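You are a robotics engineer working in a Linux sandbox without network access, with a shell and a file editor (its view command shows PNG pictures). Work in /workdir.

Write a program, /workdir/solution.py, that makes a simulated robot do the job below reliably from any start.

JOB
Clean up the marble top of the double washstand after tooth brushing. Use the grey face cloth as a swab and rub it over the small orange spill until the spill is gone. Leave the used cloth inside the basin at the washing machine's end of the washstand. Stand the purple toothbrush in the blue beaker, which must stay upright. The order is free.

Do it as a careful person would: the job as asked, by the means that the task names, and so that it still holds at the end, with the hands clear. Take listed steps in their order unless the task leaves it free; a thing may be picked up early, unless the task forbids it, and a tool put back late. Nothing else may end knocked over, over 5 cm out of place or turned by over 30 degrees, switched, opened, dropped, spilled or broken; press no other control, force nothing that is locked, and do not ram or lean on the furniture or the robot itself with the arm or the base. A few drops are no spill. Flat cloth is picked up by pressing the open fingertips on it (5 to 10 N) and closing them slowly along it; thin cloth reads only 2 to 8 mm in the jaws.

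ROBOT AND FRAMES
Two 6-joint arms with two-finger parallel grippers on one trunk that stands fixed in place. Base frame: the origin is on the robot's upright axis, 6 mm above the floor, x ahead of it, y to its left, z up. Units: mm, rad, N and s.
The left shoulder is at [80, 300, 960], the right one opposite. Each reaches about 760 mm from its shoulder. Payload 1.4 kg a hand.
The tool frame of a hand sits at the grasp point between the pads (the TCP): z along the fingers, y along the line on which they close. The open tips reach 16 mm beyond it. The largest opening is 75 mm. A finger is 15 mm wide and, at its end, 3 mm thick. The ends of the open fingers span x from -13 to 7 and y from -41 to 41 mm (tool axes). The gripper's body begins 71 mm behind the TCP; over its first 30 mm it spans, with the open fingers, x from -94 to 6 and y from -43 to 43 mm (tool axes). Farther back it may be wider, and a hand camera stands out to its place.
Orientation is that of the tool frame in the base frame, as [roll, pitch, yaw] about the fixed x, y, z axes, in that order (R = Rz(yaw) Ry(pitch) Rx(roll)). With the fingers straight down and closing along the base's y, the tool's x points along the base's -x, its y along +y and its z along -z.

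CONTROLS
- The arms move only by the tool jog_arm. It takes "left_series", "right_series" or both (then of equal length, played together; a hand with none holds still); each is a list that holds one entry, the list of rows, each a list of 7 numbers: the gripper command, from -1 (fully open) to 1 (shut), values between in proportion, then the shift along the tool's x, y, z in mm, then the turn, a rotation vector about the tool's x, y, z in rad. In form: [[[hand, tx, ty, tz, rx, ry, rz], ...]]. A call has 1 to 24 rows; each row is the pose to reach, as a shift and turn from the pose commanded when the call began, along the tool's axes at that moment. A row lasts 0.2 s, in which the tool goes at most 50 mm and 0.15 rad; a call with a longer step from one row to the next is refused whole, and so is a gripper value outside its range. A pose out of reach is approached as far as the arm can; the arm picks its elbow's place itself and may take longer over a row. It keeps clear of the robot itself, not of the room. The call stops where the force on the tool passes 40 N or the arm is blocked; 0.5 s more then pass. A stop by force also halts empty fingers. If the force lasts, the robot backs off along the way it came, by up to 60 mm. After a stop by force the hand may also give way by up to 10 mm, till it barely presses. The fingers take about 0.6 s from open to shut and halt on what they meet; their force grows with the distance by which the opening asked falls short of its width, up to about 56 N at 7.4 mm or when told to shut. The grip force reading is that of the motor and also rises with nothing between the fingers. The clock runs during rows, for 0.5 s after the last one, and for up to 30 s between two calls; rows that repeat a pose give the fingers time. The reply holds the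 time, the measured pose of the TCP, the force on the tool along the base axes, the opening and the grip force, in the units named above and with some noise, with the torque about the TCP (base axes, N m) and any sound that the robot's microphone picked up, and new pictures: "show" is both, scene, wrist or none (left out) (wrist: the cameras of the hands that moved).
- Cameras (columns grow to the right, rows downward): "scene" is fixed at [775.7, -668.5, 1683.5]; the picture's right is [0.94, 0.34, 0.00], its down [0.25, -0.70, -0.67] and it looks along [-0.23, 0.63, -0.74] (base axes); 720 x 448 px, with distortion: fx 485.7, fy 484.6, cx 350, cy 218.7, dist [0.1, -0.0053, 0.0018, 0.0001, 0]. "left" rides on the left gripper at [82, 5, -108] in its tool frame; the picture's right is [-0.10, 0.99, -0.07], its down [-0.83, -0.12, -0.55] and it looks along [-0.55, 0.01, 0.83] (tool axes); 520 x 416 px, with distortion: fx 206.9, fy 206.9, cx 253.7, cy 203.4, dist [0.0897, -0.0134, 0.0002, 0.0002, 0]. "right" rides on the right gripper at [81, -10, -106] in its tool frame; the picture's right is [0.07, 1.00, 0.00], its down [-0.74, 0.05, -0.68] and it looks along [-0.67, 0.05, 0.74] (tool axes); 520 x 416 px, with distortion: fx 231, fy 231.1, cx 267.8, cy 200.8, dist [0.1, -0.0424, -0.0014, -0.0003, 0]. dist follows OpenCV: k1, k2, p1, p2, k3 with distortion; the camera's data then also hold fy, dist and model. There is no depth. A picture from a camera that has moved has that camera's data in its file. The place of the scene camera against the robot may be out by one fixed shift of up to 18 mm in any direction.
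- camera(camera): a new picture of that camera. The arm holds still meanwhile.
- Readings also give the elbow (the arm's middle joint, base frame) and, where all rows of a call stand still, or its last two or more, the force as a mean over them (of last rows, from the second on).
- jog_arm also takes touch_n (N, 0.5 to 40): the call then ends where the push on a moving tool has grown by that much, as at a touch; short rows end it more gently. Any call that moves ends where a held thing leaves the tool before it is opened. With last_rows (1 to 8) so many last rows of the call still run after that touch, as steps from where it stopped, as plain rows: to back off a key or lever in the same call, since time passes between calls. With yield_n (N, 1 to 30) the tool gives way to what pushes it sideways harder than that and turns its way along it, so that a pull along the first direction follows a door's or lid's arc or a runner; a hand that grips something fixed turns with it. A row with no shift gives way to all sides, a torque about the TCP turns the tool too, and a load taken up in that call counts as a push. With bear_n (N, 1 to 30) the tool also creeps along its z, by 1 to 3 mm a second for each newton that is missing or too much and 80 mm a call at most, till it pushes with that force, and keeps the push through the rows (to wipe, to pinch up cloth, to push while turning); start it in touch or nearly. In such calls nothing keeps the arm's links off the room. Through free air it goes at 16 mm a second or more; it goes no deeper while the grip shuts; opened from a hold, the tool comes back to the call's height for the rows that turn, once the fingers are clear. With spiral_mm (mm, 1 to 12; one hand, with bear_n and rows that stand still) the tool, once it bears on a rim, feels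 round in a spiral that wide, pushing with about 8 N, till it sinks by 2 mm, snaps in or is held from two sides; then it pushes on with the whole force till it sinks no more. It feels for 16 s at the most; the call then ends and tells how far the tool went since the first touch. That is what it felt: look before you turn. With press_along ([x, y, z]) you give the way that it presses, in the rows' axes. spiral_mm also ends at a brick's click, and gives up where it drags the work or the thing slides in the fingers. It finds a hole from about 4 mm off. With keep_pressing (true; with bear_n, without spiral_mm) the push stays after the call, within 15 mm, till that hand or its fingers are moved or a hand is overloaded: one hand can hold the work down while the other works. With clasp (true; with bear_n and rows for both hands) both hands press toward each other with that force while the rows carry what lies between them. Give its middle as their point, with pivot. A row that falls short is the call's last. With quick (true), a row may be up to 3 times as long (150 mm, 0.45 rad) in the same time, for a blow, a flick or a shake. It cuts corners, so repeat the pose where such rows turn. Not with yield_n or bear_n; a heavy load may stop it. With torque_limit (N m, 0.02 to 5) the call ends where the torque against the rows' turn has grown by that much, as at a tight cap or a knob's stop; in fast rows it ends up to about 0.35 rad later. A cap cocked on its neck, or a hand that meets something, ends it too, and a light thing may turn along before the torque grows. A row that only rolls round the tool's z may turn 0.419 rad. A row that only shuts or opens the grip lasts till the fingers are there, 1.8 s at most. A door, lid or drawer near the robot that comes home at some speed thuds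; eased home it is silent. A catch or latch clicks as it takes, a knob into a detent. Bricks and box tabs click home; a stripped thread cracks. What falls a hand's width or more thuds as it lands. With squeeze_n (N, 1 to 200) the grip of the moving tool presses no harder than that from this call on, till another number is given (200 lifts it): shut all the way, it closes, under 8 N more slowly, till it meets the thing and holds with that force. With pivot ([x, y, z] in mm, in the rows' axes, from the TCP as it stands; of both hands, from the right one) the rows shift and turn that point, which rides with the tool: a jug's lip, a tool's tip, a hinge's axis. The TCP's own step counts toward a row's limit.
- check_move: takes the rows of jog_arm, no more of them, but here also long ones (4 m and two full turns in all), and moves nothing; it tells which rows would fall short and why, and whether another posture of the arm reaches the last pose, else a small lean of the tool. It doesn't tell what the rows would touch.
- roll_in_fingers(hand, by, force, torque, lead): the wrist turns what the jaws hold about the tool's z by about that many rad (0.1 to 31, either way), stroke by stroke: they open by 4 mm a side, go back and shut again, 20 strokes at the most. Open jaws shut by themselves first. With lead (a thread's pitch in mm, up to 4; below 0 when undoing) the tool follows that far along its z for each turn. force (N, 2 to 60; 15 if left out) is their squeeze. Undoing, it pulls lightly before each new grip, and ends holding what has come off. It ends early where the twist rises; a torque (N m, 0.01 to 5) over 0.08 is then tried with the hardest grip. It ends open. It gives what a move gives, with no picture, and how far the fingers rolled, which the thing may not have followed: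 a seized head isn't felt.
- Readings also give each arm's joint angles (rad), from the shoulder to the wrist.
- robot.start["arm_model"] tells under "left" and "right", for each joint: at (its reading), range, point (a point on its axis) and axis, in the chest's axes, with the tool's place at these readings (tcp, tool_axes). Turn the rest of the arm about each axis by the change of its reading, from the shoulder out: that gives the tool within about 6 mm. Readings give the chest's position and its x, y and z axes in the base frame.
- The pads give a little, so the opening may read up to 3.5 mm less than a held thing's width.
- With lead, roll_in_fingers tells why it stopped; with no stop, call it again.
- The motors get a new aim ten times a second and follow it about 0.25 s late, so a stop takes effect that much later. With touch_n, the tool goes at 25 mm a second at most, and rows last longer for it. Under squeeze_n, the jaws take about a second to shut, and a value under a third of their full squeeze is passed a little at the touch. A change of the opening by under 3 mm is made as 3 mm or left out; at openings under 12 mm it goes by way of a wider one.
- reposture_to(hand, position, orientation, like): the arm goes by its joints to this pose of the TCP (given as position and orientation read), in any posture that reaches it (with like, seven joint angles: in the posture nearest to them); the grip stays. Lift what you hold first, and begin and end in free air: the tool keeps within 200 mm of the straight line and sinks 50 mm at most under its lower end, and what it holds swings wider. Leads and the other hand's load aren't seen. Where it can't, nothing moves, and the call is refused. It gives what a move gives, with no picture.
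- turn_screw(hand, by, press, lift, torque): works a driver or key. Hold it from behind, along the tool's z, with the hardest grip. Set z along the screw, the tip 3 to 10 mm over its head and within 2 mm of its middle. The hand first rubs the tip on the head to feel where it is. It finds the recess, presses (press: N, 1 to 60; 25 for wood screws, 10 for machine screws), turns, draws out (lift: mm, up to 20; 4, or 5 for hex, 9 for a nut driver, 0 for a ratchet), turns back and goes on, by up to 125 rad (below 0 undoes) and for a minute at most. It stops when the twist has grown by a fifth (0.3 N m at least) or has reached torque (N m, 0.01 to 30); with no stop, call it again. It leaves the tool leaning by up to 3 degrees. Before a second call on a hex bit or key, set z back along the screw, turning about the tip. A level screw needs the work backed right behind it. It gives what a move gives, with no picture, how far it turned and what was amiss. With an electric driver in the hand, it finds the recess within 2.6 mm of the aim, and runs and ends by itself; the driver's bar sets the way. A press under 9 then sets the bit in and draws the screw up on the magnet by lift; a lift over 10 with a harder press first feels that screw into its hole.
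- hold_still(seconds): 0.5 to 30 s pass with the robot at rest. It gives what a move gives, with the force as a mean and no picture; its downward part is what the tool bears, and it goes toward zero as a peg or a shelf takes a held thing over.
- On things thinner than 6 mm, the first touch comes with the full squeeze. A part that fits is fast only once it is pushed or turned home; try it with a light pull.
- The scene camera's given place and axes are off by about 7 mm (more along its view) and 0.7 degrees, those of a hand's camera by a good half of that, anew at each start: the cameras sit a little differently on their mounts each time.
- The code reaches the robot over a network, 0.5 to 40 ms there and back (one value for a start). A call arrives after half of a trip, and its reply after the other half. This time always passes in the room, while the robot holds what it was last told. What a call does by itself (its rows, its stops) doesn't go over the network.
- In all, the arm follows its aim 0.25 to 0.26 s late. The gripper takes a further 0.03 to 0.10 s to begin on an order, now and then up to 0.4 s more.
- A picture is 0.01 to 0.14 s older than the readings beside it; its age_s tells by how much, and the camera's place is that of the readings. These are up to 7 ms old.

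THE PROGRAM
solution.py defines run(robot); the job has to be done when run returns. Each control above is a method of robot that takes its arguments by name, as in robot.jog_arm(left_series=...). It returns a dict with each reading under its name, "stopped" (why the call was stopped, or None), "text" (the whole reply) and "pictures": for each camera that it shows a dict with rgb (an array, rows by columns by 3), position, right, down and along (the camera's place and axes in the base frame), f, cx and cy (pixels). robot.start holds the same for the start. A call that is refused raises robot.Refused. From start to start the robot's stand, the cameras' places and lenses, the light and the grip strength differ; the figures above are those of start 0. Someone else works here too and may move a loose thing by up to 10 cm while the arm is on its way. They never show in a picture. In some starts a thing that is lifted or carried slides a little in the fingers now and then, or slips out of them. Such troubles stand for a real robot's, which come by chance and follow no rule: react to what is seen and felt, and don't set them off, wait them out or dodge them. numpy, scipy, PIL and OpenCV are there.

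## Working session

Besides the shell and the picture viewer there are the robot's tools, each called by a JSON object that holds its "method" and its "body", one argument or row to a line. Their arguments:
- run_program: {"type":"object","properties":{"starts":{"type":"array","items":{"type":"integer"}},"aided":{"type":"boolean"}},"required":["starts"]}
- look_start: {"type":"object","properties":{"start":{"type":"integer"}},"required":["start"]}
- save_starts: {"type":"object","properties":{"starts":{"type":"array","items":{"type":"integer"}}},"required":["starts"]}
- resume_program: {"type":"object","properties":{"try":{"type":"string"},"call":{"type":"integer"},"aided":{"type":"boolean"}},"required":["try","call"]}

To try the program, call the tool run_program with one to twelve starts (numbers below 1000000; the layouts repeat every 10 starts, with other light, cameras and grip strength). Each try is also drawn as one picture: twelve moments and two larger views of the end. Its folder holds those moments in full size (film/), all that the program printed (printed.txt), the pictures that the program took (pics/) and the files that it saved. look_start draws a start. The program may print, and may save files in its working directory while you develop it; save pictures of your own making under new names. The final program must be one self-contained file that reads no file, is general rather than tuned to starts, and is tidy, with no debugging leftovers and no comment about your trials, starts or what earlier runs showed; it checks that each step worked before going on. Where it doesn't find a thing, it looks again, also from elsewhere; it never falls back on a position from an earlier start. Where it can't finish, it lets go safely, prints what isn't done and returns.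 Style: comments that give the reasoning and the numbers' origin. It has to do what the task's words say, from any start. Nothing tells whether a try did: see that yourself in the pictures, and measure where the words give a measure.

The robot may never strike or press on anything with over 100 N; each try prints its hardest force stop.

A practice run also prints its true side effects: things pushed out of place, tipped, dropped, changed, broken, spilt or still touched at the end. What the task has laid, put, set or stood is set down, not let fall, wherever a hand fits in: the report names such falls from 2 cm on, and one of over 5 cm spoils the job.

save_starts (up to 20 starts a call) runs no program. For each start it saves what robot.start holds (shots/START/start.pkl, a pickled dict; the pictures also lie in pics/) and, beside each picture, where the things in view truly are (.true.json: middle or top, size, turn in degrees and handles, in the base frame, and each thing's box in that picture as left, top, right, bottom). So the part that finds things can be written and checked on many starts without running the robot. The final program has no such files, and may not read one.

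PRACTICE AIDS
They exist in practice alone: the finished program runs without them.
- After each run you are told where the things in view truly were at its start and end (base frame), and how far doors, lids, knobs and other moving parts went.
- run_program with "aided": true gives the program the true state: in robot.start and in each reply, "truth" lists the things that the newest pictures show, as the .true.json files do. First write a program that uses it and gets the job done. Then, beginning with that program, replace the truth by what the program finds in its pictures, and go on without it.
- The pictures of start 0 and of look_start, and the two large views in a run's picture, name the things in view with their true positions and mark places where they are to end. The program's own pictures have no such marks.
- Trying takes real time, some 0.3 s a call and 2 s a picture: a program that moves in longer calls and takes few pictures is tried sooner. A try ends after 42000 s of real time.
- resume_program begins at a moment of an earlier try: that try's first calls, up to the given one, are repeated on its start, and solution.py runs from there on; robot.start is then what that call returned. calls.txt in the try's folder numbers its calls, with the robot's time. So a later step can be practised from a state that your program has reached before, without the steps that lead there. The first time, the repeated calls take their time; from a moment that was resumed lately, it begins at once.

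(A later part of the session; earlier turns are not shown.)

{"method": "run_program", "body": {
  "starts": [0],
  "aided": true
}}

```text
start 0: the program ran to its end; ended at 28 s after 26 calls; force stops 0; side effects: grey cloth is still touched; picture: runs/003_start0/film.png
truly, at the start (base frame, mm): grey face cloth middle [441.0, -315.0, 862.0], its own corners [[398.0, -251.0, 824.0], [398.0, -382.0, 823.0], [509.0, -373.0, 871.0], [502.0, -244.0, 871.0]], 75% lying open; right basin top [654.0, -308.0, 738.0], turned -87.0 degrees; toothbrush middle [410.0, 174.0, 867.0], turned -89.0 degrees; rinsing beaker middle [739.0, 83.0, 912.0], turned -72.0 degrees; right basin stopper middle [674.0, -307.0, 751.0], slid to 15.0 (shut 0.0, open 15.0); top vanity drawer middle [576.0, 68.0, 745.0], slid to 0.0 (shut 0.0, open 336.0); left basin stopper middle [637.0, 462.0, 751.0], slid to 15.0 (shut 0.0, open 15.0); right basin tap lever middle [806.0, -322.0, 1000.0], turned to -0.0 degrees (shut 0.0, open 28.0)
truly, at the end (base frame, mm): grey face cloth middle [510.0, -324.0, 934.0], its own corners [[470.0, -269.0, 878.0], [483.0, -397.0, 879.0], [573.0, -304.0, 944.0], [544.0, -291.0, 956.0]], 45% lying open; right basin top [654.0, -308.0, 738.0], turned -87.0 degrees; toothbrush middle [410.0, 174.0, 867.0], turned -89.0 degrees; rinsing beaker middle [739.0, 83.0, 912.0], turned -72.0 degrees; right basin stopper middle [674.0, -307.0, 751.0], slid to 15.0 (shut 0.0, open 15.0); top vanity drawer middle [576.0, 68.0, 745.0], slid to 0.0 (shut 0.0, open 336.0); right basin tap lever middle [806.0, -322.0, 1000.0], turned to -0.0 degrees (shut 0.0, open 28.0); right basin tap head middle [857.0, -298.0, 991.0], turned to 22.0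 degrees (shut -60.0, open 60.0); right basin plug rod middle [893.0, -297.0, 927.0], slid to -0.0 (shut 0.0, open 35.0)
truly, parts that move: right basin stopper slides from 0 (shut) to 15 (open) mm: 15 at the start, 15 to 15 on the way, 15 at the end; top vanity drawer slides from 0 (shut) to 336 (open) mm: 0 at the start, 0 to 0 on the way, 0 at the end; left basin stopper slides from 0 (shut) to 15 (open) mm: 15 at the start, 15 to 15 on the way, 15 at the end; right basin tap lever turns from 0 (shut) to 28 (open) degrees: -0 at the start, -0 to -0 on the way, -0 at the end; right basin tap head turns from -60 (shut) to 60 (open) degrees: 22 at the start, 22 to 22 on the way, 22 at the end; right basin plug rod slides from 0 (shut) to 35 (open) mm: -0 at the start, -0 to -0 on the way, -0 at the end
e on the tool changed by as much as was asked; the commanded pose now lies on the row's line, as far along as the tool got
bear t 12.5 p [440.8, -315.3, 906.8] F [7.9, -0.2, 1.4] w 74.9 0.1 stop None
time: 12.5
left_position: [329.4, 299.6, 1101.1]
left_orientation: [-3.14, 0.499, -3.14]
left_contact_force: [0.8, -0.3, -0.6]
left_mean force: [-0.08, 0.2, -0.08]
left_wrist_torque: [0.0, -0.03, -0.02]
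left_gripper_width: 74.9
left_grip_force: 0.0
left_joint angles: [0.0, -0.199, 0.0, 1.539, 1.302, 1.571, 0.002]
left_elbow: [28.0, 300.0, 1219.0]
right_position: [440.8, -315.3, 906.8]
right_orientation: [-3.141, -0.058, -3.14]
right_contact_force: [7.9, -0.2, 1.4]
right_mean force: [6.85, -0.27, 2.08]
right_wrist_torque: [0.04, 0.03, 0.02]
right_gripper_width: 74.9
right_grip_force: 0.1
right_joint angles: [-0.035, 0.686, 0.0, 1.203, 1.309, 1.573, -0.037]
right_elbow: [246.9, -307.2, 1164.0]
right joints allow a turn about the tool's z of: [2.094, -2.094]
chest position: [0.0, 0.0, 960.2]
chest axes: [[1.0, 0.0, 0.0], [0.0, 1.0, 0.0], [0.0, 0.0, 1.0]]
closed t 22.6 p [422.8, -314.2, 873.5] F [-1.0, 0.2, 8.5] w 0.0 47.0 stop None
 right err [ 27.4  -1.5 -19.6] [-0.6 -7.9 -0. ] t 24.1 p [483.4, -316.5, 981.4] F [6.0, -0.7, 0.8] w 0.0 46.6 stop None
{'name': 'grey face cloth', 'centre': [509.0, -323.0, 934.0], 'corners': [[567.0, -297.0, 942.0], [470.0, -269.0, 878.0], [483.0, -397.0, 879.0], [498.0, -387.0, 884.0]], 'top_z': 994.0, 'own_corners': [[470.0, -269.0, 878.0], [483.0, -397.0, 879.0], [567.0, -297.0, 942.0], [543.0, -289.0, 957.0]], 'lies_open': 0.43}
time: 25.7
left_position: [329.4, 299.6, 1101.1]
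left_orientation: [-3.14, 0.499, -3.14]
left_contact_force: [-0.3, -0.1, -0.8]
left_mean force: [0.03, 0.14, 0.07]
left_wrist_torque: [-0.03, -0.01, 0.0]
left_gripper_width: 74.9
left_grip_force: 0.0
left_joint angles: [0.0, -0.199, 0.0, 1.539, 1.302, 1.571, 0.002]
left_elbow: [28.0, 300.0, 1219.0]
right_position: [483.4, -316.5, 981.3]
right_orientation: [-3.131, 0.138, -3.141]
right_contact_force: [-0.2, -0.2, -0.6]
right_mean force: [0.33, -0.22, -0.83]
right_wrist_torque: [0.0, -0.49, 0.03]
right_gripper_width: 0.0
right_grip_force: 46.9
right_joint angles: [-0.033, 0.702, 0.0, 0.855, 1.449, 1.578, -0.033]
right_elbow: [250.1, -305.9, 1162.0]
chest position: [0.0, 0.0, 960.2]
chest axes: [[1.0, 0.0, 0.0], [0.0, 1.0, 0.0], [0.0, 0.0, 1.0]]
 left err [-0.3  0.8  5.1] [ 0.  -0.4  0.6] t 28.2 p [379.7, 100.8, 1005.1] F [-1.4, 1.7, 1.0] w 74.9 0.0 stop None
```

```bash
cd /workdir/runs/003_start0; ls . pics film; grep -v '^\(left_\|right_\|chest\)' printed.txt | cut -c1-900 | head -32; cat calls.txt | cut -c1-150 | head -30
```

```text
.:
calls.txt
film
film.png
log.pkl
pics
printed.txt
solution.py

film:
00_0s.png
01_6s.png
02_6s.png
03_7s.png
04_12s.png
05_12s.png
06_23s.png
07_23s.png
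08_23s.png
09_24s.png
10_24s.png
11_28s.png

pics:
000_left.json
000_left.png
000_right.json
000_right.png
000_scene.json
000_scene.png
004_left.json
004_left.png
009_right.json
009_right.png
010_scene.json
010_scene.png
013_right.json
013_right.png
015_right.json
015_right.png
017_right.json
017_right.png
022_right.json
022_right.png
023_scene.json
023_scene.png
025_right.json
025_right.png
026_scene.json
026_scene.png
029_left.json
029_left.png
['Refused', 'start']
 left err [-1.1 -0.3 -3.6] [ 0.   0.9 -0.1] t 1.1 p [305.2, 299.4, 976.4] F [1.0, 0.7, -3.8] w 74.9 0.0 stop None
 left err [-1.5  0.6 -0.3] [ 0.1  0.3 -0.2] t 2.7 p [328.5, 300.6, 1099.7] F [-1.9, -1.4, -5.5] w 74.9 0.1 stop None
 left err [-0.5 -0.7  1.2] [-0.1 -0.1  0. ] t 3.4 p [329.5, 299.3, 1101.2] F [-0.6, 0.9, 0.1] w 74.9 0.1 stop None
 right err [-2.1  0.6 -5.4] [-0.   0.8  0.1] t 4.6 p [398.4, -296.3, 974.6] F [-4.1, -1.1, -3.0] w 74.9 0.0 stop None
 right err [0.1 0.1 7.6] [-0.1 -0.6  0.2] t 6.1 p [330.1, -299.9, 1107.6] F [2.1, -0.6, 4.5] w 74.9 0.0 stop None
 right err [-0.9  0.1 -3.4] [-0.1  0.2  0. ] t 6.8 p [329.1, -299.9, 1096.6] F [-0.3, 0.8, -1.6] w 74.9 0.2 stop None
time: 6.8
right joints allow a turn about the tool's z of: [2.094, -2.094]
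dict_keys(['stopped', 'text', 'taken', 'truth', 'pictures']) taken
{'stopped': None, 'text': 'right hand would fall short: row 2 (row 2: the arm is stretched; short by 261.0 mm and 0.0 rad; no clear posture reaches the last pose from here)', 'right hand would fall short': 'row 2 (row 2: the arm is stretched; short by 261.0 mm and 0.0 rad; no clear posture reaches the last pose from here)', 'truth': [{'name': 'grey face cloth', 'centre': [441.0, -315.0, 862.0], 'corners': [[509.0, -373.0, 871.0], [502.0, -244.0, 871.0], [394.0, -251.0, 852.0], [398.0, -382.0, 823.0]], 'top_z': 881.0, 'own_corners': [[398.0, -251.0, 824.0], [398.0, -382.0, 823.0], [509.0, -373.0, 871.0], [502.0, -244.0, 871.0]], 'lies_open': 0.75}, {'name': 'right basin', 'top': [654.0, -308.0, 738.0], 'size': [240.0, 160.0], 'yaw': -87.0}, {'name': 'toothbrush', 'centre': [410.0, 174.0, 867.0], 'size': [182.0, 12.0, 16.0], 'yaw': -89.0, 'tilt': 0, 'foot_top_z': [859.0, 875.0]}, {'name': 
{'name': 'grey face cloth', 'centre': [441.0, -315.0, 862.0], 'corners': [[509.0, -373.0, 871.0], [502.0, -244.0, 871.0], [394.0, -251.0, 852.0], [398.0, -382.0, 823.0]], 'top_z': 881.0, 'own_corners': [[398.0, -251.0, 824.0], [398.0, -382.0, 823.0], [509.0, -373.0, 871.0], [502.0, -244.0, 871.0]], 'lies_open': 0.75}
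 right err [10.2  0.4 -1.5] [ 0.1 -5.3 -0.4] t 8.4 p [466.2, -314.6, 979.5] F [-7.7, 2.2, -5.6] w 74.9 0.2 stop None
 right err [-16.6  -1.1  10.1] [ 0.3  3.2 -0. ] t 9.4 p [439.4, -316.1, 936.1] F [5.5, 0.5, 1.7] w 74.9 0.1 stop None
 right err [-13.9  -0.4  51.6] [0.3 3.  0.1] t 10.9 p [442.1, -315.4, 922.6] F [0.9, 0.5, -0.6] w 74.9 0.0 stop stopped in row 5 (right hand): the force on the tool changed by as much as was asked; the commanded pose now lies on the row's line, as far along as the tool got
time: 10.9
right joints allow a turn about the tool's z of: [2.094, -2.094]
stopped in row 5 (right hand): the force on the tool changed by as much as was asked; the commanded pose now lies on the row's line, as far along as the tool got
bear t 12.5 p [440.8, -315.3, 906.8] F [7.9, -0.2, 1.4] w 74.9 0.1 stop None
time: 12.5
right joints allow a turn about the tool's z of: [2.094, -2.094]
closed t 22.6 p [422.8, -314.2, 873.5] F [-1.0, 0.2, 8.5] w 0.0 47.0 stop None
 right err [ 27.4  -1.5 -19.6] [-0.6 -7.9 -0. ] t 24.1 p [483.4, -316.5, 981.4] F [6.0, -0.7, 0.8] w 0.0 46.6 stop None
{'name': 'grey face cloth', 'centre': [509.0, -323.0, 934.0], 'corners': [[567.0, -297.0, 942.0], [470.0, -269.0, 878.0], [483.0, -397.0, 879.0], [498.0, -387.0, 884.0]], 'top_z': 994.0, 'own_corners': [[470.0, -269.0, 878.0], [483.0, -397.0, 879.0], [567.0, -297.0, 942.0], [543.0, -289.0, 957.0]], 'lies_open': 0.43}
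time: 25.7
 left err [-0.3  0.8  5.1] [ 0.  -0.4  0.6] t 28.2 p [379.7, 100.8, 1005.1] F [-1.4, 1.7, 1.0] w 74.9 0.0 stop None
1 1.1 s jog_arm
2 2.7 s jog_arm
3 3.4 s jog_arm
4 3.4 s camera
5 4.6 s jog_arm
6 6.1 s jog_arm
7 6.8 s jog_arm
8 6.8 s camera
9 6.9 s camera
10 6.9 s check_move
11 8.4 s jog_arm
12 8.5 s camera
13 9.4 s jog_arm
14 9.4 s camera
15 10.9 s jog_arm
16 10.9 s camera
17 12.5 s jog_arm
18 22.6 s jog_arm
19 22.6 s camera
20 22.7 s camera
21 24.1 s jog_arm
22 24.1 s camera
23 24.2 s camera
24 25.7 s hold_still
25 28.2 s jog_arm
26 28.3 s camera
```

View /workdir/runs/003_start0/film.png

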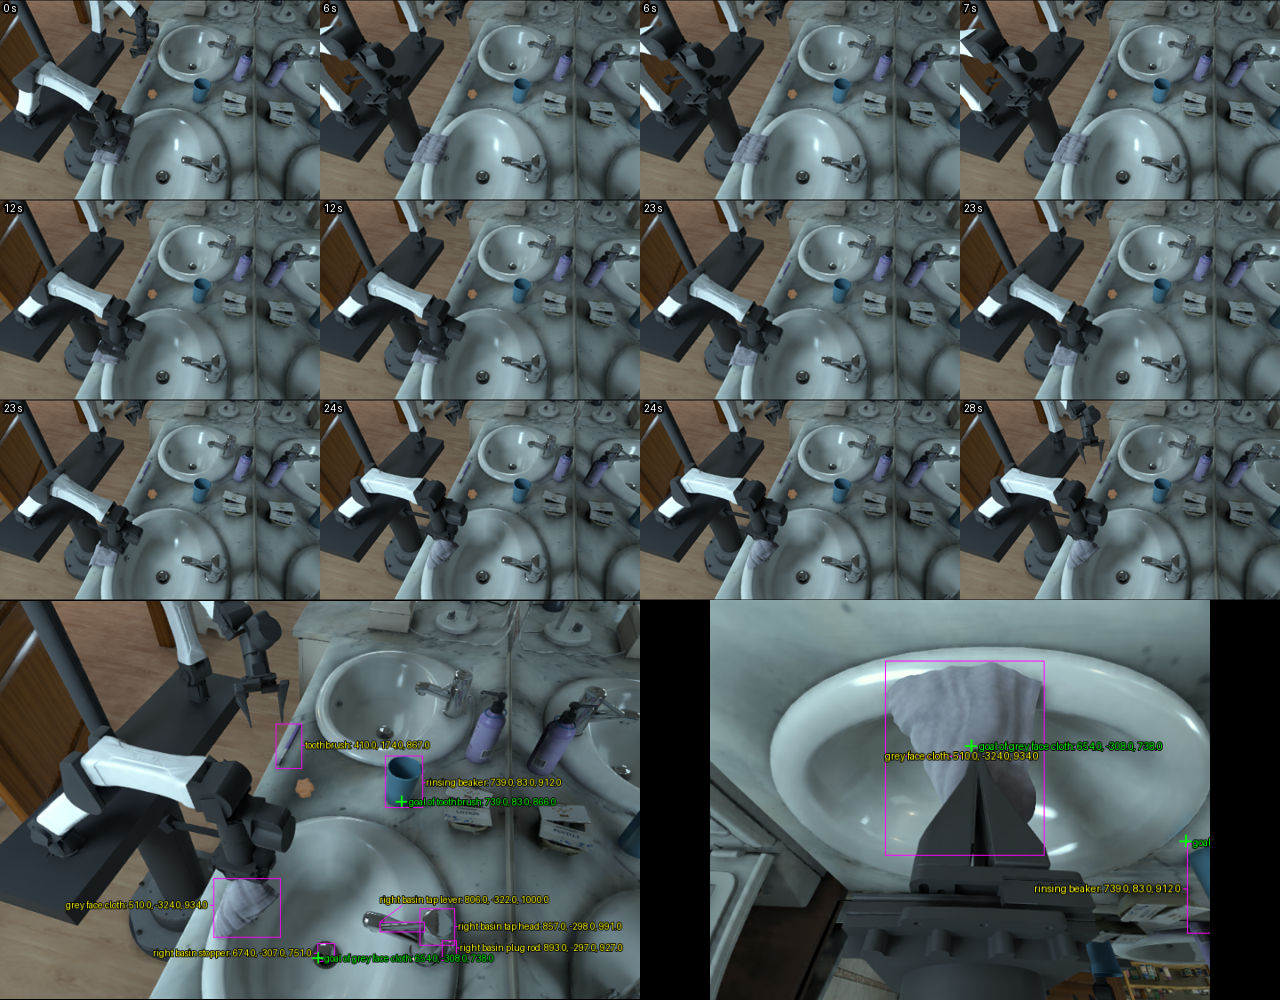

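```bash
cd /workdir; cat > dev/mont.py <<'E'
import cv2,sys,numpy as np,os
def mont(files,out,cols=3,w=None,labels=None):
    ims=[cv2.imread(f) if isinstance(f,str) else f for f in files]
    w=w or 520; h=max(int(im.shape[0]*w/im.shape[1]) for im in ims)
    T=[]
    for k,(f,im) in enumerate(zip(files,ims)):
        im=cv2.resize(im,(w,int(im.shape[0]*w/im.shape[1])),interpolation=cv2.INTER_AREA if w<im.shape[1] else cv2.INTER_CUBIC)
        t=np.zeros((h,w,3),np.uint8); t[:im.shape[0]]=im
        lab=labels[k] if labels else (os.path.basename(f)[:-4] if isinstance(f,str) else str(k))
        cv2.putText(t,lab,(4,16),0,.5,(0,255,255),1); T.append(t)
    while len(T)%cols: T.append(np.zeros_like(T[0]))
    cv2.imwrite(out,np.vstack([np.hstack(T[i:i+cols]) for i in range(0,len(T),cols)]))
if __name__=='__main__':
    mont(sys.argv[3:],'/workdir/pics/m.png',int(sys.argv[1]),int(sys.argv[2]))
E
cd runs/003_start0/pics; python3 /workdir/dev/mont.py 3 440 004_left.png 009_right.png 013_right.png 017_right.png 022_right.png 029_left.png
```

```text
(no output)
```

View /workdir/pics/m.png

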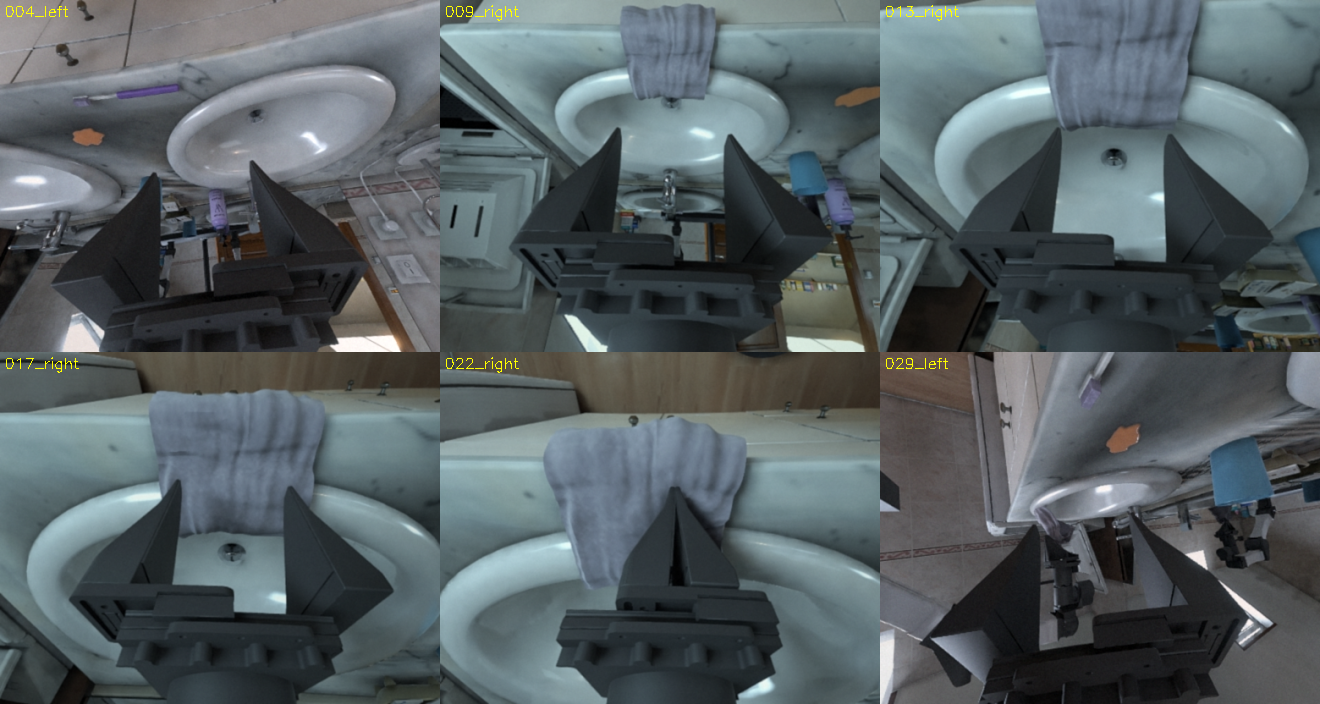

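```bash
cd /workdir; cat > dev/geo.py <<'E'
import numpy as np, cv2, pickle, json
from scipy.spatial.transform import Rotation as Rot
np.set_printoptions(precision=1, suppress=True, linewidth=200)
def K(c): return np.array([[c['f'],0,c['cx']],[0,c.get('fy',c['f']),c['cy']],[0,0,1.]])
def RC(c): return np.array([c['right'],c['down'],c['along']],float)
def proj(c,P):
    P=(np.atleast_2d(P)-c['position'])@RC(c).T
    return cv2.projectPoints(P,np.zeros(3),np.zeros(3),K(c),np.array(c['dist'],float))[0][:,0]
def ray(c,uv):
    n=cv2.undistortPoints(np.array(uv,float).reshape(-1,1,2),K(c),np.array(c['dist'],float))[:,0]
    return np.c_[n,np.ones(len(n))]@RC(c)
def onz(c,uv,z):
    d=ray(c,uv); return c['position']+d*((z-c['position'][2])/d[:,2:])
def truth(i):
    T={}
    for c in ('scene','left','right'):
        for t in json.load(open(f'/workdir/shots/{i}/pics/000_{c}.true.json'))['things']: T[t['name']]=t
    return T
def shot(i): return pickle.load(open(f'/workdir/shots/{i}/start.pkl','rb'))
def frame(i):
    T=truth(i%10); b=np.array(T['right basin']['top']); a=np.radians(T['right basin']['yaw']+90)
    z=T['toothbrush']['foot_top_z'][0]
    return np.array([b[0],b[1],z]),Rot.from_euler('z',a).as_matrix()
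def ortho(c,o,R,xs,ys,dz=0):
    X,Y=np.meshgrid(xs,ys,indexing='ij'); P=np.stack([X,Y,X*0+dz],-1).reshape(-1,3)@R.T+o
    uv=proj(c,P).reshape(*X.shape,2).astype(np.float32)
    return cv2.remap(c['rgb'],uv[...,0],uv[...,1],cv2.INTER_CUBIC)
E
cat > dev/t1.py <<'E'
from geo import *
from mont import mont
ims=[]
for i in range(20):
    d=shot(i); c=d['pictures']['scene']; o,R=frame(i); T=truth(i)
    xs=np.arange(400,-330,-2.); ys=np.arange(800,-400,-2.)
    im=ortho(c,o,R,xs,ys)
    hsv=cv2.cvtColor(im,cv2.COLOR_RGB2HSV); m=(hsv[...,0]>5)&(hsv[...,0]<25)&(hsv[...,1]>90)&(xs[:,None]>-230)&(xs[:,None]<50)&(ys[None]>200)&(ys[None]<500)
    r,q=np.nonzero(m); s=np.array([np.median(xs[r]),np.median(ys[q]),0])
    L=lambda n:(np.array(T[n]['centre'])-o)@R if n in T else None
    S=o+R@s
    print(i,'spill',s[:2],m.sum()*4,'base',S[:2],'rR %.0f'%np.hypot(S[0]-60,S[1]+300),'brush',L('toothbrush'),'beaker',L('rinsing beaker'),'cloth',L('grey face cloth'),'lever',L('right basin tap lever'))
    if i in (0,4,6,9): ims.append(im[...,::-1].copy())
mont(ims,'/workdir/pics/m.png',2,600)
for i in (0,1,3,12):
  for h in ('left','right'):
    m=shot(i)['arm_model'][h]; P=np.array(m['point']); print(np.linalg.norm(np.diff(np.r_[P,[m['tcp']]],axis=0),axis=1), (P[4:]-m['tcp'])@np.array(m['tool_axes']).T if i==0 else '')
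E
cd dev; python3 t1.py
```

```text
0 spill [-136.  370.] 2024 base [498.8  54.4] rR 564 brush [-218.4  494.1    8. ] beaker [105.3 386.   53. ] cloth [-213.1    4.2    3. ] lever [151.1 -21.9 141. ]
1 spill [-136.  360.] 2100 base [428.2 120.6] rR 559 brush [-217.5  473.3    8. ] beaker [108.4 375.3  52. ] cloth [-212.4    1.8    2. ] lever None
2 spill [-136.  364.] 1980 base [518.8  -6.5] rR 545 brush [-222.6  470.5    8. ] beaker [ 99.5 359.7  53. ] cloth [-213.2    2.6    3. ] lever [151.8 -19.7 141. ]
3 spill [-162.  386.] 964 base [465.3 -99.6] rR 452 brush [-209.2  511.7    8. ] beaker [ 97.4 384.7  53. ] cloth [-212.8    4.2    3. ] lever None
4 spill [-134.  364.] 2112 base [443.4 116.1] rR 566 brush [-221.1  489.     8. ] beaker [101.9 396.7  53. ] cloth [-212.     3.4    3. ] lever None
5 spill [-142.  384.] 1832 base [514.3 104.5] rR 608 brush [-213.8  471.8    8. ] beaker [120.3 359.   53. ] cloth [-211.9    5.7    3. ] lever [151.6 -22.6 141. ]
6 spill [-128.  350.] 1780 base [ 465. -234.] rR 410 brush [-208.  513.    8.] beaker [112. 395.  52.] cloth [-207.   -3.   21.] lever None
7 spill [-146.  338.] 1476 base [551.1 103.4] rR 636 brush [-200.5  501.8    8. ] beaker [ 95.1 377.   52. ] cloth [-212.6    3.8    2. ] lever [152.1 -21.2 140. ]
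8 spill [-148.  374.] 316 base [476.7 110.5] rR 585 brush [-227.5  495.5    8. ] beaker [ 90.8 394.7  53. ] cloth [-211.9    2.2    3. ] lever [151.6 -21.  141. ]
9 spill [-134.  356.] 1860 base [510.7  55.1] rR 574 brush [-217.3  509.9    8. ] beaker [129.2 374.7  53. ] cloth [-220.8   67.7   10. ] lever None
10 spill [-140.  350.] 2376 base [495.9  34.2] rR 549 brush [-218.4  494.1    8. ] beaker [105.3 386.   53. ] cloth [-213.1    4.2    3. ] lever [151.1 -21.9 141. ]
11 spill [-134.  362.] 2104 base [430.1 122.8] rR 562 brush [-217.5  473.3    8. ] beaker [108.4 375.3  52. ] cloth [-212.4    1.8    2. ] lever None
12 spill [-148.  350.] 1884 base [506.3 -20. ] rR 527 brush [-222.6  470.5    8. ] beaker [ 99.5 359.7  53. ] cloth [-213.2    2.6    3. ] lever [151.8 -19.7 141. ]
13 spill [-138.  342.] 924 base [ 486.2 -145.2] rR 453 brush [-209.2  511.7    8. ] beaker [ 97.4 384.7  53. ] cloth [-212.8    4.2    3. ] lever None
14 spill [-134.  322.] 2156 base [444.8  74.1] rR 537 brush [-221.1  489.     8. ] beaker [101.9 396.7  53. ] cloth [-212.     3.4    3. ] lever None
15 spill [-156.  366.] 2672 base [500.6  86.2] rR 586 brush [-213.8  471.8    8. ] beaker [120.3 359.   53. ] cloth [-211.9    5.7    3. ] lever [151.6 -22.6 141. ]
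16 spill [-142.  348.] 2524 base [ 451. -236.] rR 396 brush [-208.  513.    8.] beaker [112. 395.  52.] cloth [-207.   -3.   21.] lever None
17 spill [-128.  358.] 1076 base [571.1 121.4] rR 662 brush [-200.5  501.8    8. ] beaker [ 95.1 377.   52. ] cloth [-212.6    3.8    2. ] lever [152.1 -21.2 140. ]
18 spill [-134.  356.] 1920 base [492.5  94. ] rR 585 brush [-227.5  495.5    8. ] beaker [ 90.8 394.7  53. ] cloth [-211.9    2.2    3. ] lever [151.6 -21.  141. ]
19 spill [-126.  344.] 2384 base [519.1  43.4] rR 573 brush [-217.3  509.9    8. ] beaker [129.2 374.7  53. ] cloth [-220.8   67.7   10. ] lever None
[ 45.5   0.  264.  252.2  83.9  53.  138.2] [[ -44.     0.1 -240.4]
 [ -83.4    0.2 -166.3]
 [ -43.9    0.1 -131.1]]
[ 45.5   0.  264.  252.3  83.9  53.  138.2] [[ -44.     0.5 -240.3]
 [ -83.5   -0.1 -166.3]
 [ -44.    -0.  -131. ]]
[ 45.5   0.  264.  252.2  83.9  53.1 138.1] 
[ 45.5   0.  264.  252.2  83.9  53.  138.2] 
[ 45.5   0.  264.  252.2  83.8  53.  138.2] 
[ 45.5   0.  264.  252.3  83.8  53.  138.2] 
[ 45.5   0.  264.  252.3  83.9  53.  138.1] 
[ 45.5   0.  264.  252.2  83.9  53.  138.3] 
```

View /workdir/pics/m.png

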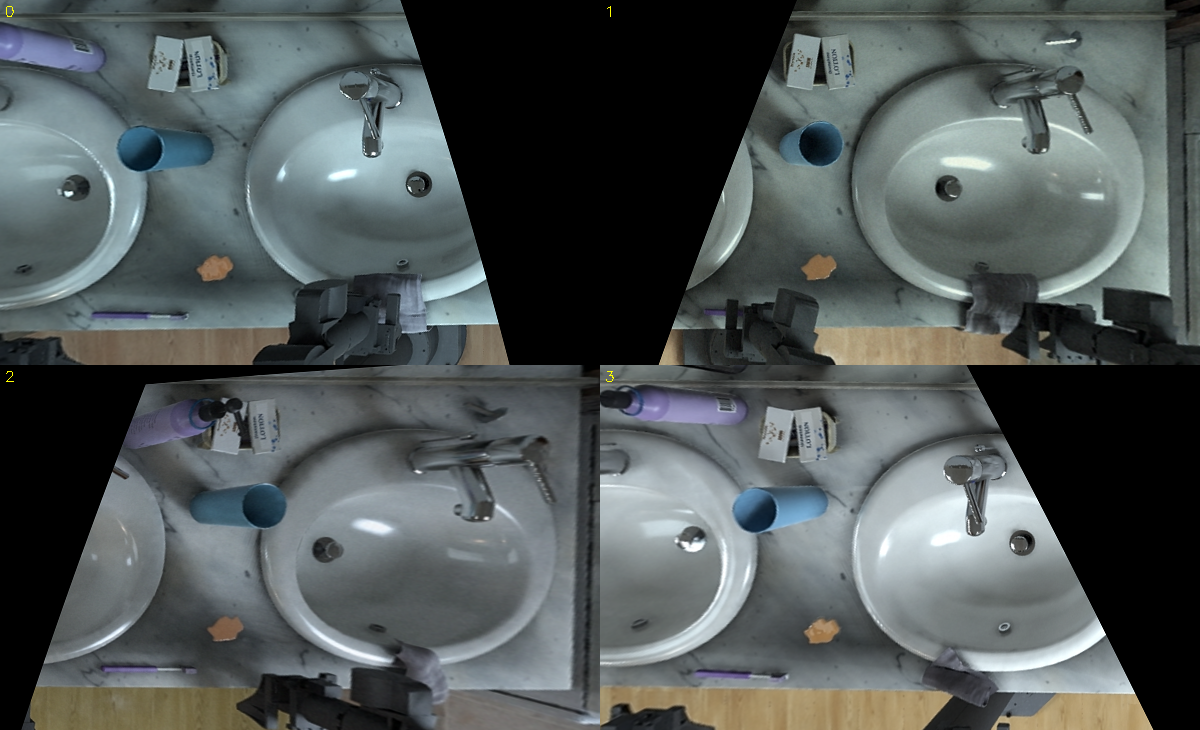

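```bash
cd /workdir; cat > dev/base.py <<'E'
import numpy as np, pickle
from scipy.spatial.transform import Rotation as Rot
np.set_printoptions(precision=1, suppress=True, linewidth=200)
DOWN=np.diag([-1.,1,-1]); UP=np.array([0,0,1.])
def Rz(a): return Rot.from_euler('z',a).as_matrix()
def Ry(a): return Rot.from_euler('y',a).as_matrix()
def Rx(a): return Rot.from_euler('x',a).as_matrix()
def rv(R): return Rot.from_matrix(R).as_rotvec()
def mat(w): return Rot.from_rotvec(w).as_matrix()
def unit(v): return np.asarray(v,float)/np.linalg.norm(v)
def att(head,lean,roll=0): return Rz(head)@Ry(-lean)@Rz(roll)@DOWN
def wrap(a): return (a+np.pi)%(2*np.pi)-np.pi
class Kin:
    def __init__(s,m,chest):
        u=[0,1,3,4,5,6]
        s.P=np.array(m['point'])[u]+chest; s.A=np.array([unit(m['axis'][i]) for i in u]); s.q0=np.array(m['at'])[u]
        s.lim=np.array(m['range'])[u]; s.p0=np.array(m['tcp'])+chest; s.R0=np.array(m['tool_axes']).T
        s.base=s.P[0]; s.off=np.linalg.norm((s.P[1]-s.P[0])[:2]); s.zs=s.P[1][2]
        s.l1=np.linalg.norm(s.P[2]-s.P[1]); s.l2=np.linalg.norm(s.P[3]-s.P[2])
        W=s.P[4]+s.A[4]*((s.P[5]-s.P[4])@s.A[4]); s.l3=np.linalg.norm(W-s.P[3]); s.w=s.R0.T@(W-s.p0)
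        s.sg=np.array([np.sign(s.A[0][2]),1,1,1,-np.sign(s.A[0][2]),-np.sign(s.A[0][2])])
        s.z=np.zeros(6); s.z=s.q0-s.ik(s.p0,s.R0)
    def fk(s,q):
        p,R=s.p0,s.R0
        for i in range(5,-1,-1):
            M=mat(s.A[i]*(q[i]-s.q0[i])); p=s.P[i]+M@(p-s.P[i]); R=M@R
        return p,R
    def ik(s,p,R):
        W=p+R@s.w-s.base*[1,1,0]; h=np.arctan2(W[1],W[0])
        a,b,c=Rot.from_matrix(Rz(-h)@R@DOWN).as_euler('YXZ')
        r=np.hypot(W[0],W[1])-s.off+s.l3*np.sin(a); z=W[2]-s.zs+s.l3*np.cos(a)
        k=(r*r+z*z-s.l1**2-s.l2**2)/(2*s.l1*s.l2)
        if abs(k)>1: return None
        e=np.arccos(k); sh=np.arctan2(r,z)-np.arctan2(s.l2*np.sin(e),s.l1+s.l2*k)
        return s.z+s.sg*np.array([h,sh,e,np.pi+a-sh-e,b,c])
    def margin(s,p,R):
        q=s.ik(np.asarray(p,float),R)
        if q is None: return -1.
        return min((q-s.lim[:,0]).min(),(s.lim[:,1]-q).min(),q[2]-s.z[2]-.25)
class Arm:
    def __init__(s,b,h):
        s.b=b; s.h=h; s.k=Kin(b.r['arm_model'][h],np.array(b.r['chest position'])); s.g=-1; s.p,s.R=s.pose()
    def pose(s): return np.array(s.b.r[s.h+'_position']),Rot.from_euler('xyz',s.b.r[s.h+'_orientation']).as_matrix()
    def head(s,p): return np.arctan2(p[1]-s.k.base[1],p[0]-s.k.base[0])
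    def st(s,tag=''):
        r=s.b.r;h=s.h; p,R=s.pose()
        print(f'[{len(s.b.log)-1}]',tag,h[0],'t',r['time'],'p',p,'e',p-s.p,np.degrees(rv(R@s.R.T)),'F',r[h+'_contact_force'],s.b.log[-1][1].get(h+'_mean force',''),'w',r[h+'_gripper_width'],(r['stopped'] or '')[:90])
    def play(s,poses,grips=None,**k):
        k.setdefault('show','none')
        for i in range(0,len(poses),24):
            part=poses[i:i+24]; gs=[s.g]*len(part) if grips is None else grips[i:i+24]
            rows=[list(map(float,[g,*(s.R.T@(p-s.p)),*rv(s.R.T@R)])) for g,(p,R) in zip(gs,part)]
            r=s.b.up(s.b.robot.jog_arm(**{s.h+'_series':[rows]},**k),'jog'); s.g=gs[-1]
            p0=s.p; s.p,s.R=part[-1]
            if r['stopped']:
                if np.linalg.norm(s.p-p0)>1: d=unit(s.p-p0); s.p=p0+d*((s.pose()[0]-p0)@d)
                break
        return r
    def go(s,p,R=None,step=35,tag='',hold=0,**k):
        p=np.array(p,float); R=s.R if R is None else R; w=rv(R@s.R.T)
        n=int(max(1,np.ceil(np.linalg.norm(p-s.p)/step),np.ceil(np.linalg.norm(w)/.12)))
        poses=[(s.p+(p-s.p)*t,mat(w*t)@s.R) for t in np.arange(1,n+1)/n]
        if min(s.k.margin(*x) for x in poses)<0:
            q0,q1=s.k.ik(s.p,s.R),s.k.ik(p,R); print('joint path',s.k.margin(p,R)); n*=2
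            poses=[s.k.fk(q0+(q1-q0)*t) for t in np.arange(1,n)/n]+[(p,R)]
        r=s.play(poses+[poses[-1]]*hold,**k); s.st(tag); return r
    def settle(s,p,R,n=3,gain=.7,tol=2.5):
        for _ in range(n):
            pm,Rm=s.pose()
            if np.linalg.norm(p-pm)<tol: break
            s.go(s.p+gain*(p-pm),mat(gain*rv(R@Rm.T))@s.R,tag=f'settle from {pm-p}')
    def grip(s,g,n=1,**k): r=s.play([(s.p,s.R)]*n,list(np.linspace(s.g,g,n+1)[1:]),**k); s.st('grip'); return r
class B:
    def __init__(s,robot):
        s.robot=robot; s.r={}; s.log=[]; s.T={}; s.up(robot.start,'start'); s.L=Arm(s,'left'); s.Rr=Arm(s,'right')
    def up(s,r,tag):
        s.r.update(r); s.log.append((tag,r))
        for x in r.get('truth') or []: s.T[x['name']]=x
        return r
    def cam(s,*cs):
        for c in cs: s.up(s.robot.camera(camera=c),'cam')
    def hold(s,t=.5): return s.up(s.robot.hold_still(seconds=t),'hold')
    def save(s): pickle.dump(s.log,open('log.pkl','wb'))
def run(robot):
    b=B(robot)
    try: go(b,robot)
    finally: b.save()
E
cat > dev/t2.py <<'E'
from base import *
from geo import shot
log=pickle.load(open('/workdir/runs/003_start0/log.pkl','rb'))
np.set_printoptions(precision=3)
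for h in ('left','right'):
    k=Kin(log[0][1]['arm_model'][h],np.array(log[0][1]['chest position'])); print(k.z,k.w,k.l3)
    for t,r in log[-7:]:
        if h+'_position' in r:
            p=np.array(r[h+'_position']);R=Rot.from_euler('xyz',r[h+'_orientation']).as_matrix(); q=np.array(r[h+'_joint angles'])[[0,1,3,4,5,6]]
            print(k.ik(p,R)-q,k.fk(q)[0]-p)
    rng=np.random.default_rng(0)
    for _ in range(3):
        q=np.array([0,.4,1.5,.5,1.57,0])+rng.uniform(-.7,.7,6); print('rt',k.ik(*k.fk(q))-q)
np.set_printoptions(precision=2)
for i in range(20):
    d=shot(i); o=[]
    for h in ('left','right'):
        p=np.array(d[h+'_position']);R=Rot.from_euler('xyz',d[h+'_orientation']).as_matrix(); c=d['pictures'][h]
        o+=[(R.T@(c['position']-p)).round(),R.T@c['along'],c['f']]
    print(*o)
E
cd dev; python3 t2.py
```

```text
[ 0.     0.     0.24  -0.24   1.571  0.   ] [ -43.923    0.007 -166.331] 74.02667818005646
[ 0.001  0.001  0.    -0.001 -0.001  0.   ] [-0.282  0.362  0.312]
[ 0.001  0.001  0.    -0.001 -0.001  0.   ] [-0.282  0.362  0.312]
[ 0.     0.002  0.001 -0.001  0.001  0.001] [ 0.076 -0.01   0.922]
rt [-0.  0. -0. -0.  0. -0.]
rt [-0. -0.  0. -0.  0. -0.]
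rt [-0.  0.  0. -0.  0. -0.]
[-0.     0.     0.24  -0.24   1.571 -0.   ] [ -43.982    0.079 -166.304] 74.03784725071809
[-0.    -0.     0.003 -0.001 -0.001 -0.   ] [ 0.222 -0.179  0.56 ]
[-0.    -0.003  0.004 -0.004 -0.001 -0.   ] [-0.224 -0.164 -0.126]
[-0.    -0.003  0.004 -0.004 -0.001 -0.   ] [-0.224 -0.164 -0.126]
rt [ 0. -0.  0. -0.  0. -0.]
rt [-0. -0.  0. -0. -0. -0.]
rt [ 0.  0.  0. -0.  0. -0.]
[  83.    6. -108.] [-0.55  0.    0.83] 206.9 [  81.  -11. -106.] [-0.67  0.04  0.74] 231.0
[  82.    7. -107.] [-0.61 -0.07  0.79] 226.7 [  76.  -12. -103.] [-0.62  0.05  0.79] 205.3
[  79.    7. -105.] [-0.65 -0.02  0.76] 226.9 [  81.   -5. -106.] [-0.54  0.09  0.84] 222.9
[  86.   11. -103.] [-0.61 -0.11  0.79] 185.6 [  85.   -7. -107.] [-0.67  0.04  0.74] 208.2
[  85.   13. -106.] [-0.62  0.    0.78] 205.3 [  83.   -7. -108.] [-0.55  0.09  0.83] 206.5
[  88.    8. -108.] [-0.57 -0.06  0.82] 232.4 [  80.  -12. -106.] [-0.62  0.    0.79] 207.8
[  80.   14. -107.] [-0.63 -0.1   0.77] 209.8 [  84.  -11. -106.] [-0.67  0.    0.74] 240.8
[  79.    6. -104.] [-0.62 -0.12  0.78] 209.4 [  76.  -11. -103.] [-0.56  0.12  0.82] 221.8
[  83.   10. -105.] [-0.57 -0.03  0.82] 221.6 [  83.  -12. -108.] [-0.62  0.02  0.79] 222.7
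[  84.   12. -107.] [-0.61 -0.13  0.78] 208.4 [  78.   -5. -104.] [-0.64  0.05  0.77] 211.2
[  76.   14. -103.] [-0.62  0.    0.79] 236.1 [  86.   -7. -105.] [-0.55  0.09  0.83] 222.6
[  81.    7. -103.] [-0.58 -0.09  0.81] 229.9 [  82.  -11. -106.] [-0.57  0.02  0.82] 221.0
[  83.    4. -106.] [-0.66 -0.07  0.74] 215.9 [  85.   -7. -104.] [-0.64 -0.01  0.77] 246.0
[  84.    4. -108.] [-0.59 -0.01  0.81] 253.4 [  87.   -9. -108.] [-0.61  0.03  0.79] 229.1
[  82.    7. -104.] [-0.6  -0.09  0.79] 186.3 [  79.  -13. -104.] [-0.61  0.05  0.79] 224.4
[  82.    4. -104.] [-0.63 -0.06  0.78] 235.5 [  77.   -9. -104.] [-0.63  0.11  0.77] 228.7
[  86.   10. -105.] [-0.67 -0.02  0.74] 203.0 [  76.   -3. -103.] [-0.57  0.05  0.82] 183.8
[  81.    7. -108.] [-0.57 -0.11  0.81] 221.5 [  84.   -6. -108.] [-0.66  0.11  0.74] 215.6
[  77.   12. -105.] [-0.6  -0.08  0.79] 201.6 [  82.   -6. -103.] [-0.59  0.1   0.8 ] 229.5
[  80.    3. -107.] [-0.61 -0.06  0.79] 214.5 [  88.   -6. -107.] [-0.53  0.12  0.84] 227.7
```

```bash
cd /workdir; cat dev/base.py > solution.py; cat >> solution.py <<'E'
def axis(t):
    a=np.radians(t['yaw']); return np.array([np.cos(a),np.sin(a),0])
def tb(b,a):
    t=b.T['toothbrush']; p,R=a.pose(); print('   brush',{k:t[k] for k in t if k not in('name','box','size')},'in tool',R.T@(t['centre']-p),'toolx',np.degrees(np.arctan2(R[1,0],R[0,0])).round(1),np.degrees(np.arcsin(R[2,0])).round(1))
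def go(b,robot):
    for a,sg in ((b.L,1),(b.Rr,-1)):
        a.go([a.p[0],a.p[1],max(a.p[2],960)])
        a.go([330,sg*300,1080],att(-sg*.3,.35))
    b.cam('scene','left','right')
    t=b.T['toothbrush']; z0=t['foot_top_z'][0]; u=axis(t); G=np.array(t['centre'])+20*u; G[2]=z0+16
    al=.35; x=-u*np.cos(al)+UP*np.sin(al); z=-UP*np.cos(al)-u*np.sin(al); R=np.c_[x,np.cross(z,x),z]
    a=b.L; a.g=-.2
    a.go(G+80*UP,R); b.hold(1); a.st('held'); a.settle(G+80*UP,R); b.cam('left')
    a.go(a.p-50*UP); a.settle(G+30*UP,R); b.cam('left','scene')
    for i in range(12):
        a.go(a.p-5*UP,hold=3,tag='step')
        if b.r['left_mean force'][2]>9: break
    b.cam('left')
    for i in range(8):
        a.go(a.p+3*UP,hold=3,tag='up')
        if b.r['left_mean force'][2]<0: break
    a.grip(1,4); b.cam('left','scene'); tb(b,a)
    a.go(a.p+60*UP); b.cam('left','scene'); tb(b,a)
    C=np.array(b.T['rinsing beaker']['centre']); C[2]=z0+105
    o=b.Rr; hd=o.head(C); o.go(C-300*np.array([np.cos(hd),np.sin(hd),0])+100*UP,att(hd,.8))
    hd=a.head(C); d=np.array([np.cos(hd),np.sin(hd),0]); R2=att(hd,np.pi/2-.15)
    e=R.T@(-u*111-8*UP)
    for off in (-120*d+50*UP,30*UP,-30*UP,-85*UP+15*d):
        p=C+off-R2@e; a.go(p,R2); a.settle(p,R2,2); b.cam('scene','right','left'); tb(b,a)
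    a.grip(.2,4); b.cam('scene'); tb(b,a)
    a.go(a.p-80*a.R[:,2]); b.cam('scene','right','left'); tb(b,a)
    r=b.up(robot.reposture_to(hand='left',position=[450,200,1050],orientation=list(Rot.from_matrix(att(-.3,1.)).as_euler('xyz'))),'rep'); a.p=np.array([450,200,1050.]); a.R=att(-.3,1.); a.st('repost')
E
```

```text
(no output)
```

{"method": "run_program", "body": {
  "starts": [0],
  "aided": true
}}

```text
start 0: the program crashed; ended at 59 s after 54 calls; force stops 0; side effects: toothbrush is still touched; picture: runs/004_start0/film.png
truly, at the start (base frame, mm): grey face cloth middle [441.0, -315.0, 862.0], its own corners [[398.0, -251.0, 824.0], [398.0, -382.0, 823.0], [509.0, -373.0, 871.0], [502.0, -244.0, 871.0]], 75% lying open; right basin top [654.0, -308.0, 738.0], turned -87.0 degrees; toothbrush middle [410.0, 174.0, 867.0], turned -89.0 degrees; rinsing beaker middle [739.0, 83.0, 912.0], turned -72.0 degrees; right basin stopper middle [674.0, -307.0, 751.0], slid to 15.0 (shut 0.0, open 15.0); top vanity drawer middle [576.0, 68.0, 745.0], slid to 0.0 (shut 0.0, open 336.0); left basin stopper middle [637.0, 462.0, 751.0], slid to 15.0 (shut 0.0, open 15.0); right basin tap lever middle [806.0, -322.0, 1000.0], turned to -0.0 degrees (shut 0.0, open 28.0)
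truly, at the end (base frame, mm): grey face cloth middle [441.0, -315.0, 862.0], its own corners [[398.0, -251.0, 824.0], [398.0, -382.0, 823.0], [509.0, -373.0, 871.0], [502.0, -244.0, 871.0]], 75% lying open; right basin top [654.0, -308.0, 738.0], turned -87.0 degrees; toothbrush middle [679.0, 268.0, 1136.0], turned 158.0 degrees; rinsing beaker middle [739.0, 83.0, 912.0], turned -72.0 degrees; left basin tap lever middle [794.0, 394.0, 1000.0], turned to -0.0 degrees (shut 0.0, open 28.0); lavender soap pump middle [902.0, 295.0, 1056.0], slid to -0.0 (shut 0.0, open 12.0); left basin tap head middle [822.0, 443.0, 991.0], turned to 58.0 degrees (shut -60.0, open 60.0); lavender soap bottle middle [911.0, 294.0, 947.0], turned -97.0 degrees; left basin plug rod middle [858.0, 445.0, 927.0], slid to -0.0 (shut 0.0, open 35.0); sample sachet middle [896.0, 104.0, 906.0], turned -7.0 degrees; sample sachet middle [897.0, 94.0, 881.0], turned -82.0 degrees; footed soap dish middle [898.0, 72.0, 881.0], turned -85.0 degrees; right basin tap lever middle [806.0, -322.0, 1000.0], turned to -0.0 degrees (shut 0.0, open 28.0); sample sachet middle [899.0, 39.0, 906.0], turned 11.0 degrees; sample sachet middle [899.0, 49.0, 881.0], turned -91.0 degrees; right basin stopper middle [674.0, -307.0, 751.0], slid to 15.0 (shut 0.0, open 15.0)
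truly, parts that move: right basin stopper slides from 0 (shut) to 15 (open) mm: 15 at the start, 15 to 15 on the way, 15 at the end; top vanity drawer slides from 0 (shut) to 336 (open) mm: 0 at the start, 0 to 0 on the way, 0 at the end; left basin stopper slides from 0 (shut) to 15 (open) mm: 15 at the start, 15 to 15 on the way, 15 at the end; right basin tap lever turns from 0 (shut) to 28 (open) degrees: -0 at the start, -0 to -0 on the way, -0 at the end; left basin tap lever turns from 0 (shut) to 28 (open) degrees: -0 at the start, -0 to -0 on the way, -0 at the end; second vanity drawer slides from 0 (shut) to 336 (open) mm: 0 at the start, 0 to 0 on the way, 0 at the end; right basin tap head turns from -60 (shut) to 60 (open) degrees: 22 at the start, 22 to 22 on the way, 22 at the end; left basin tap head turns from -60 (shut) to 60 (open) degrees: 58 at the start, 58 to 58 on the way, 58 at the end
[-1.8, -1.7, 5.4] [-1.3, -2.06, 5.37] w 44.9 
[39] up l t 43.0 p [416.2 148.4 876.8] e [11.2 38.2 50.4] [-8.8 -9.5 17.9] F [2.5, -3.8, 5.3] [2.57, -4.59, 5.33] w 44.9 
[40] up l t 44.4 p [415.8 148.6 877. ] e [10.8 38.4 47.6] [-9.  -9.6 17.9] F [3.0, -5.3, 4.0] [3.27, -5.03, 4.41] w 44.9 
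[41] grip l t 46.5 p [418.8 148.1 876.7] e [13.8 37.9 47.3] [ -9.6 -10.1  17.8] F [-0.6, 0.6, 3.4] [1.6, -2.44, 3.84] w 10.9 
   brush {'centre': [422.0, 174.0, 868.0], 'yaw': -89.0, 'tilt': 0, 'foot_top_z': [859.0, 876.0]} in tool [20.7  3.1 17.8] toolx 90.6 22.0
joint path -0.04066415590130812
[44]  l t 47.9 p [403.6 157.3 917.9] e [-1.4 47.1 28.5] [-9.5 -8.1 18.5] F [0.4, 0.0, -3.0]  w 10.9 
   brush {'centre': [405.0, 182.0, 907.0], 'yaw': -89.0, 'tilt': 2, 'foot_top_z': [898.0, 916.0]} in tool [18.9  1.8 19.3] toolx 90.3 21.8
[47]  r t 50.1 p [ 473.8  -67.8 1063.8] e [-3.9 -3.4 -0.2] [-0.1  0.6 -0. ] F [-6.5, -4.5, -4.6]  w 74.9 
[48]  l t 55.0 p [ 539.   270.  1167.7] e [-57.2 141.4  46.5] [-10.3  -8.   18. ] F [-3.7, -1.2, -2.3]  w 10.9 
[49] settle from [-57.2 141.4  46.5] l t 56.4 p [ 611.9  192.  1160.1] e [-24.4 162.3  71.5] [-11.   -8.4  19.1] F [-5.8, 1.8, -3.1]  w 10.9 
[50] settle from [15.7 63.4 38.9] l t 57.3 p [ 620.1  141.7 1141.8] e [ -5.2 156.4  80.4] [-10.9  -8.2  18.7] F [-9.3, 3.1, -3.9]  w 10.9 
   brush {'centre': [637.0, 140.0, 1113.0], 'yaw': 160.0, 'tilt': 103, 'foot_top_z': [1023.0, 1204.0]} in tool [26.2  3.5 20.4] toolx 169.6 -82.2
[54]  l t 58.9 p [ 658.7  272.  1163.9] e [-51.8 179.9  62.7] [-10.   -7.2  17.9] F [-7.5, -0.2, -3.0]  w 10.9 
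joint path -1.0
Traceback (most recent call last):
  File "solution.py", line 86, in run
    try: go(b,robot)
         ~~^^^^^^^^^
  File "solution.py", line 116, in go
    p=C+off-R2@e; a.go(p,R2); a.settle(p,R2,2); b.cam('scene','right','left'); tb(b,a)
                              ~~~~~~~~^^^^^^^^
  File "solution.py", line 71, in settle
    s.go(s.p+gain*(p-pm),mat(gain*rv(R@Rm.T))@s.R,tag=f'settle from {pm-p}')
    ~~~~^^^^^^^^^^^^^^^^^^^^^^^^^^^^^^^^^^^^^^^^^^^^^^^^^^^^^^^^^^^^^^^^^^^^
  File "solution.py", line 65, in go
    poses=[s.k.fk(q0+(q1-q0)*t) for t in np.arange(1,n)/n]+[(p,R)]
                      ~~^~~
TypeError: unsupported operand type(s) for -: 'NoneType' and 'float'
```

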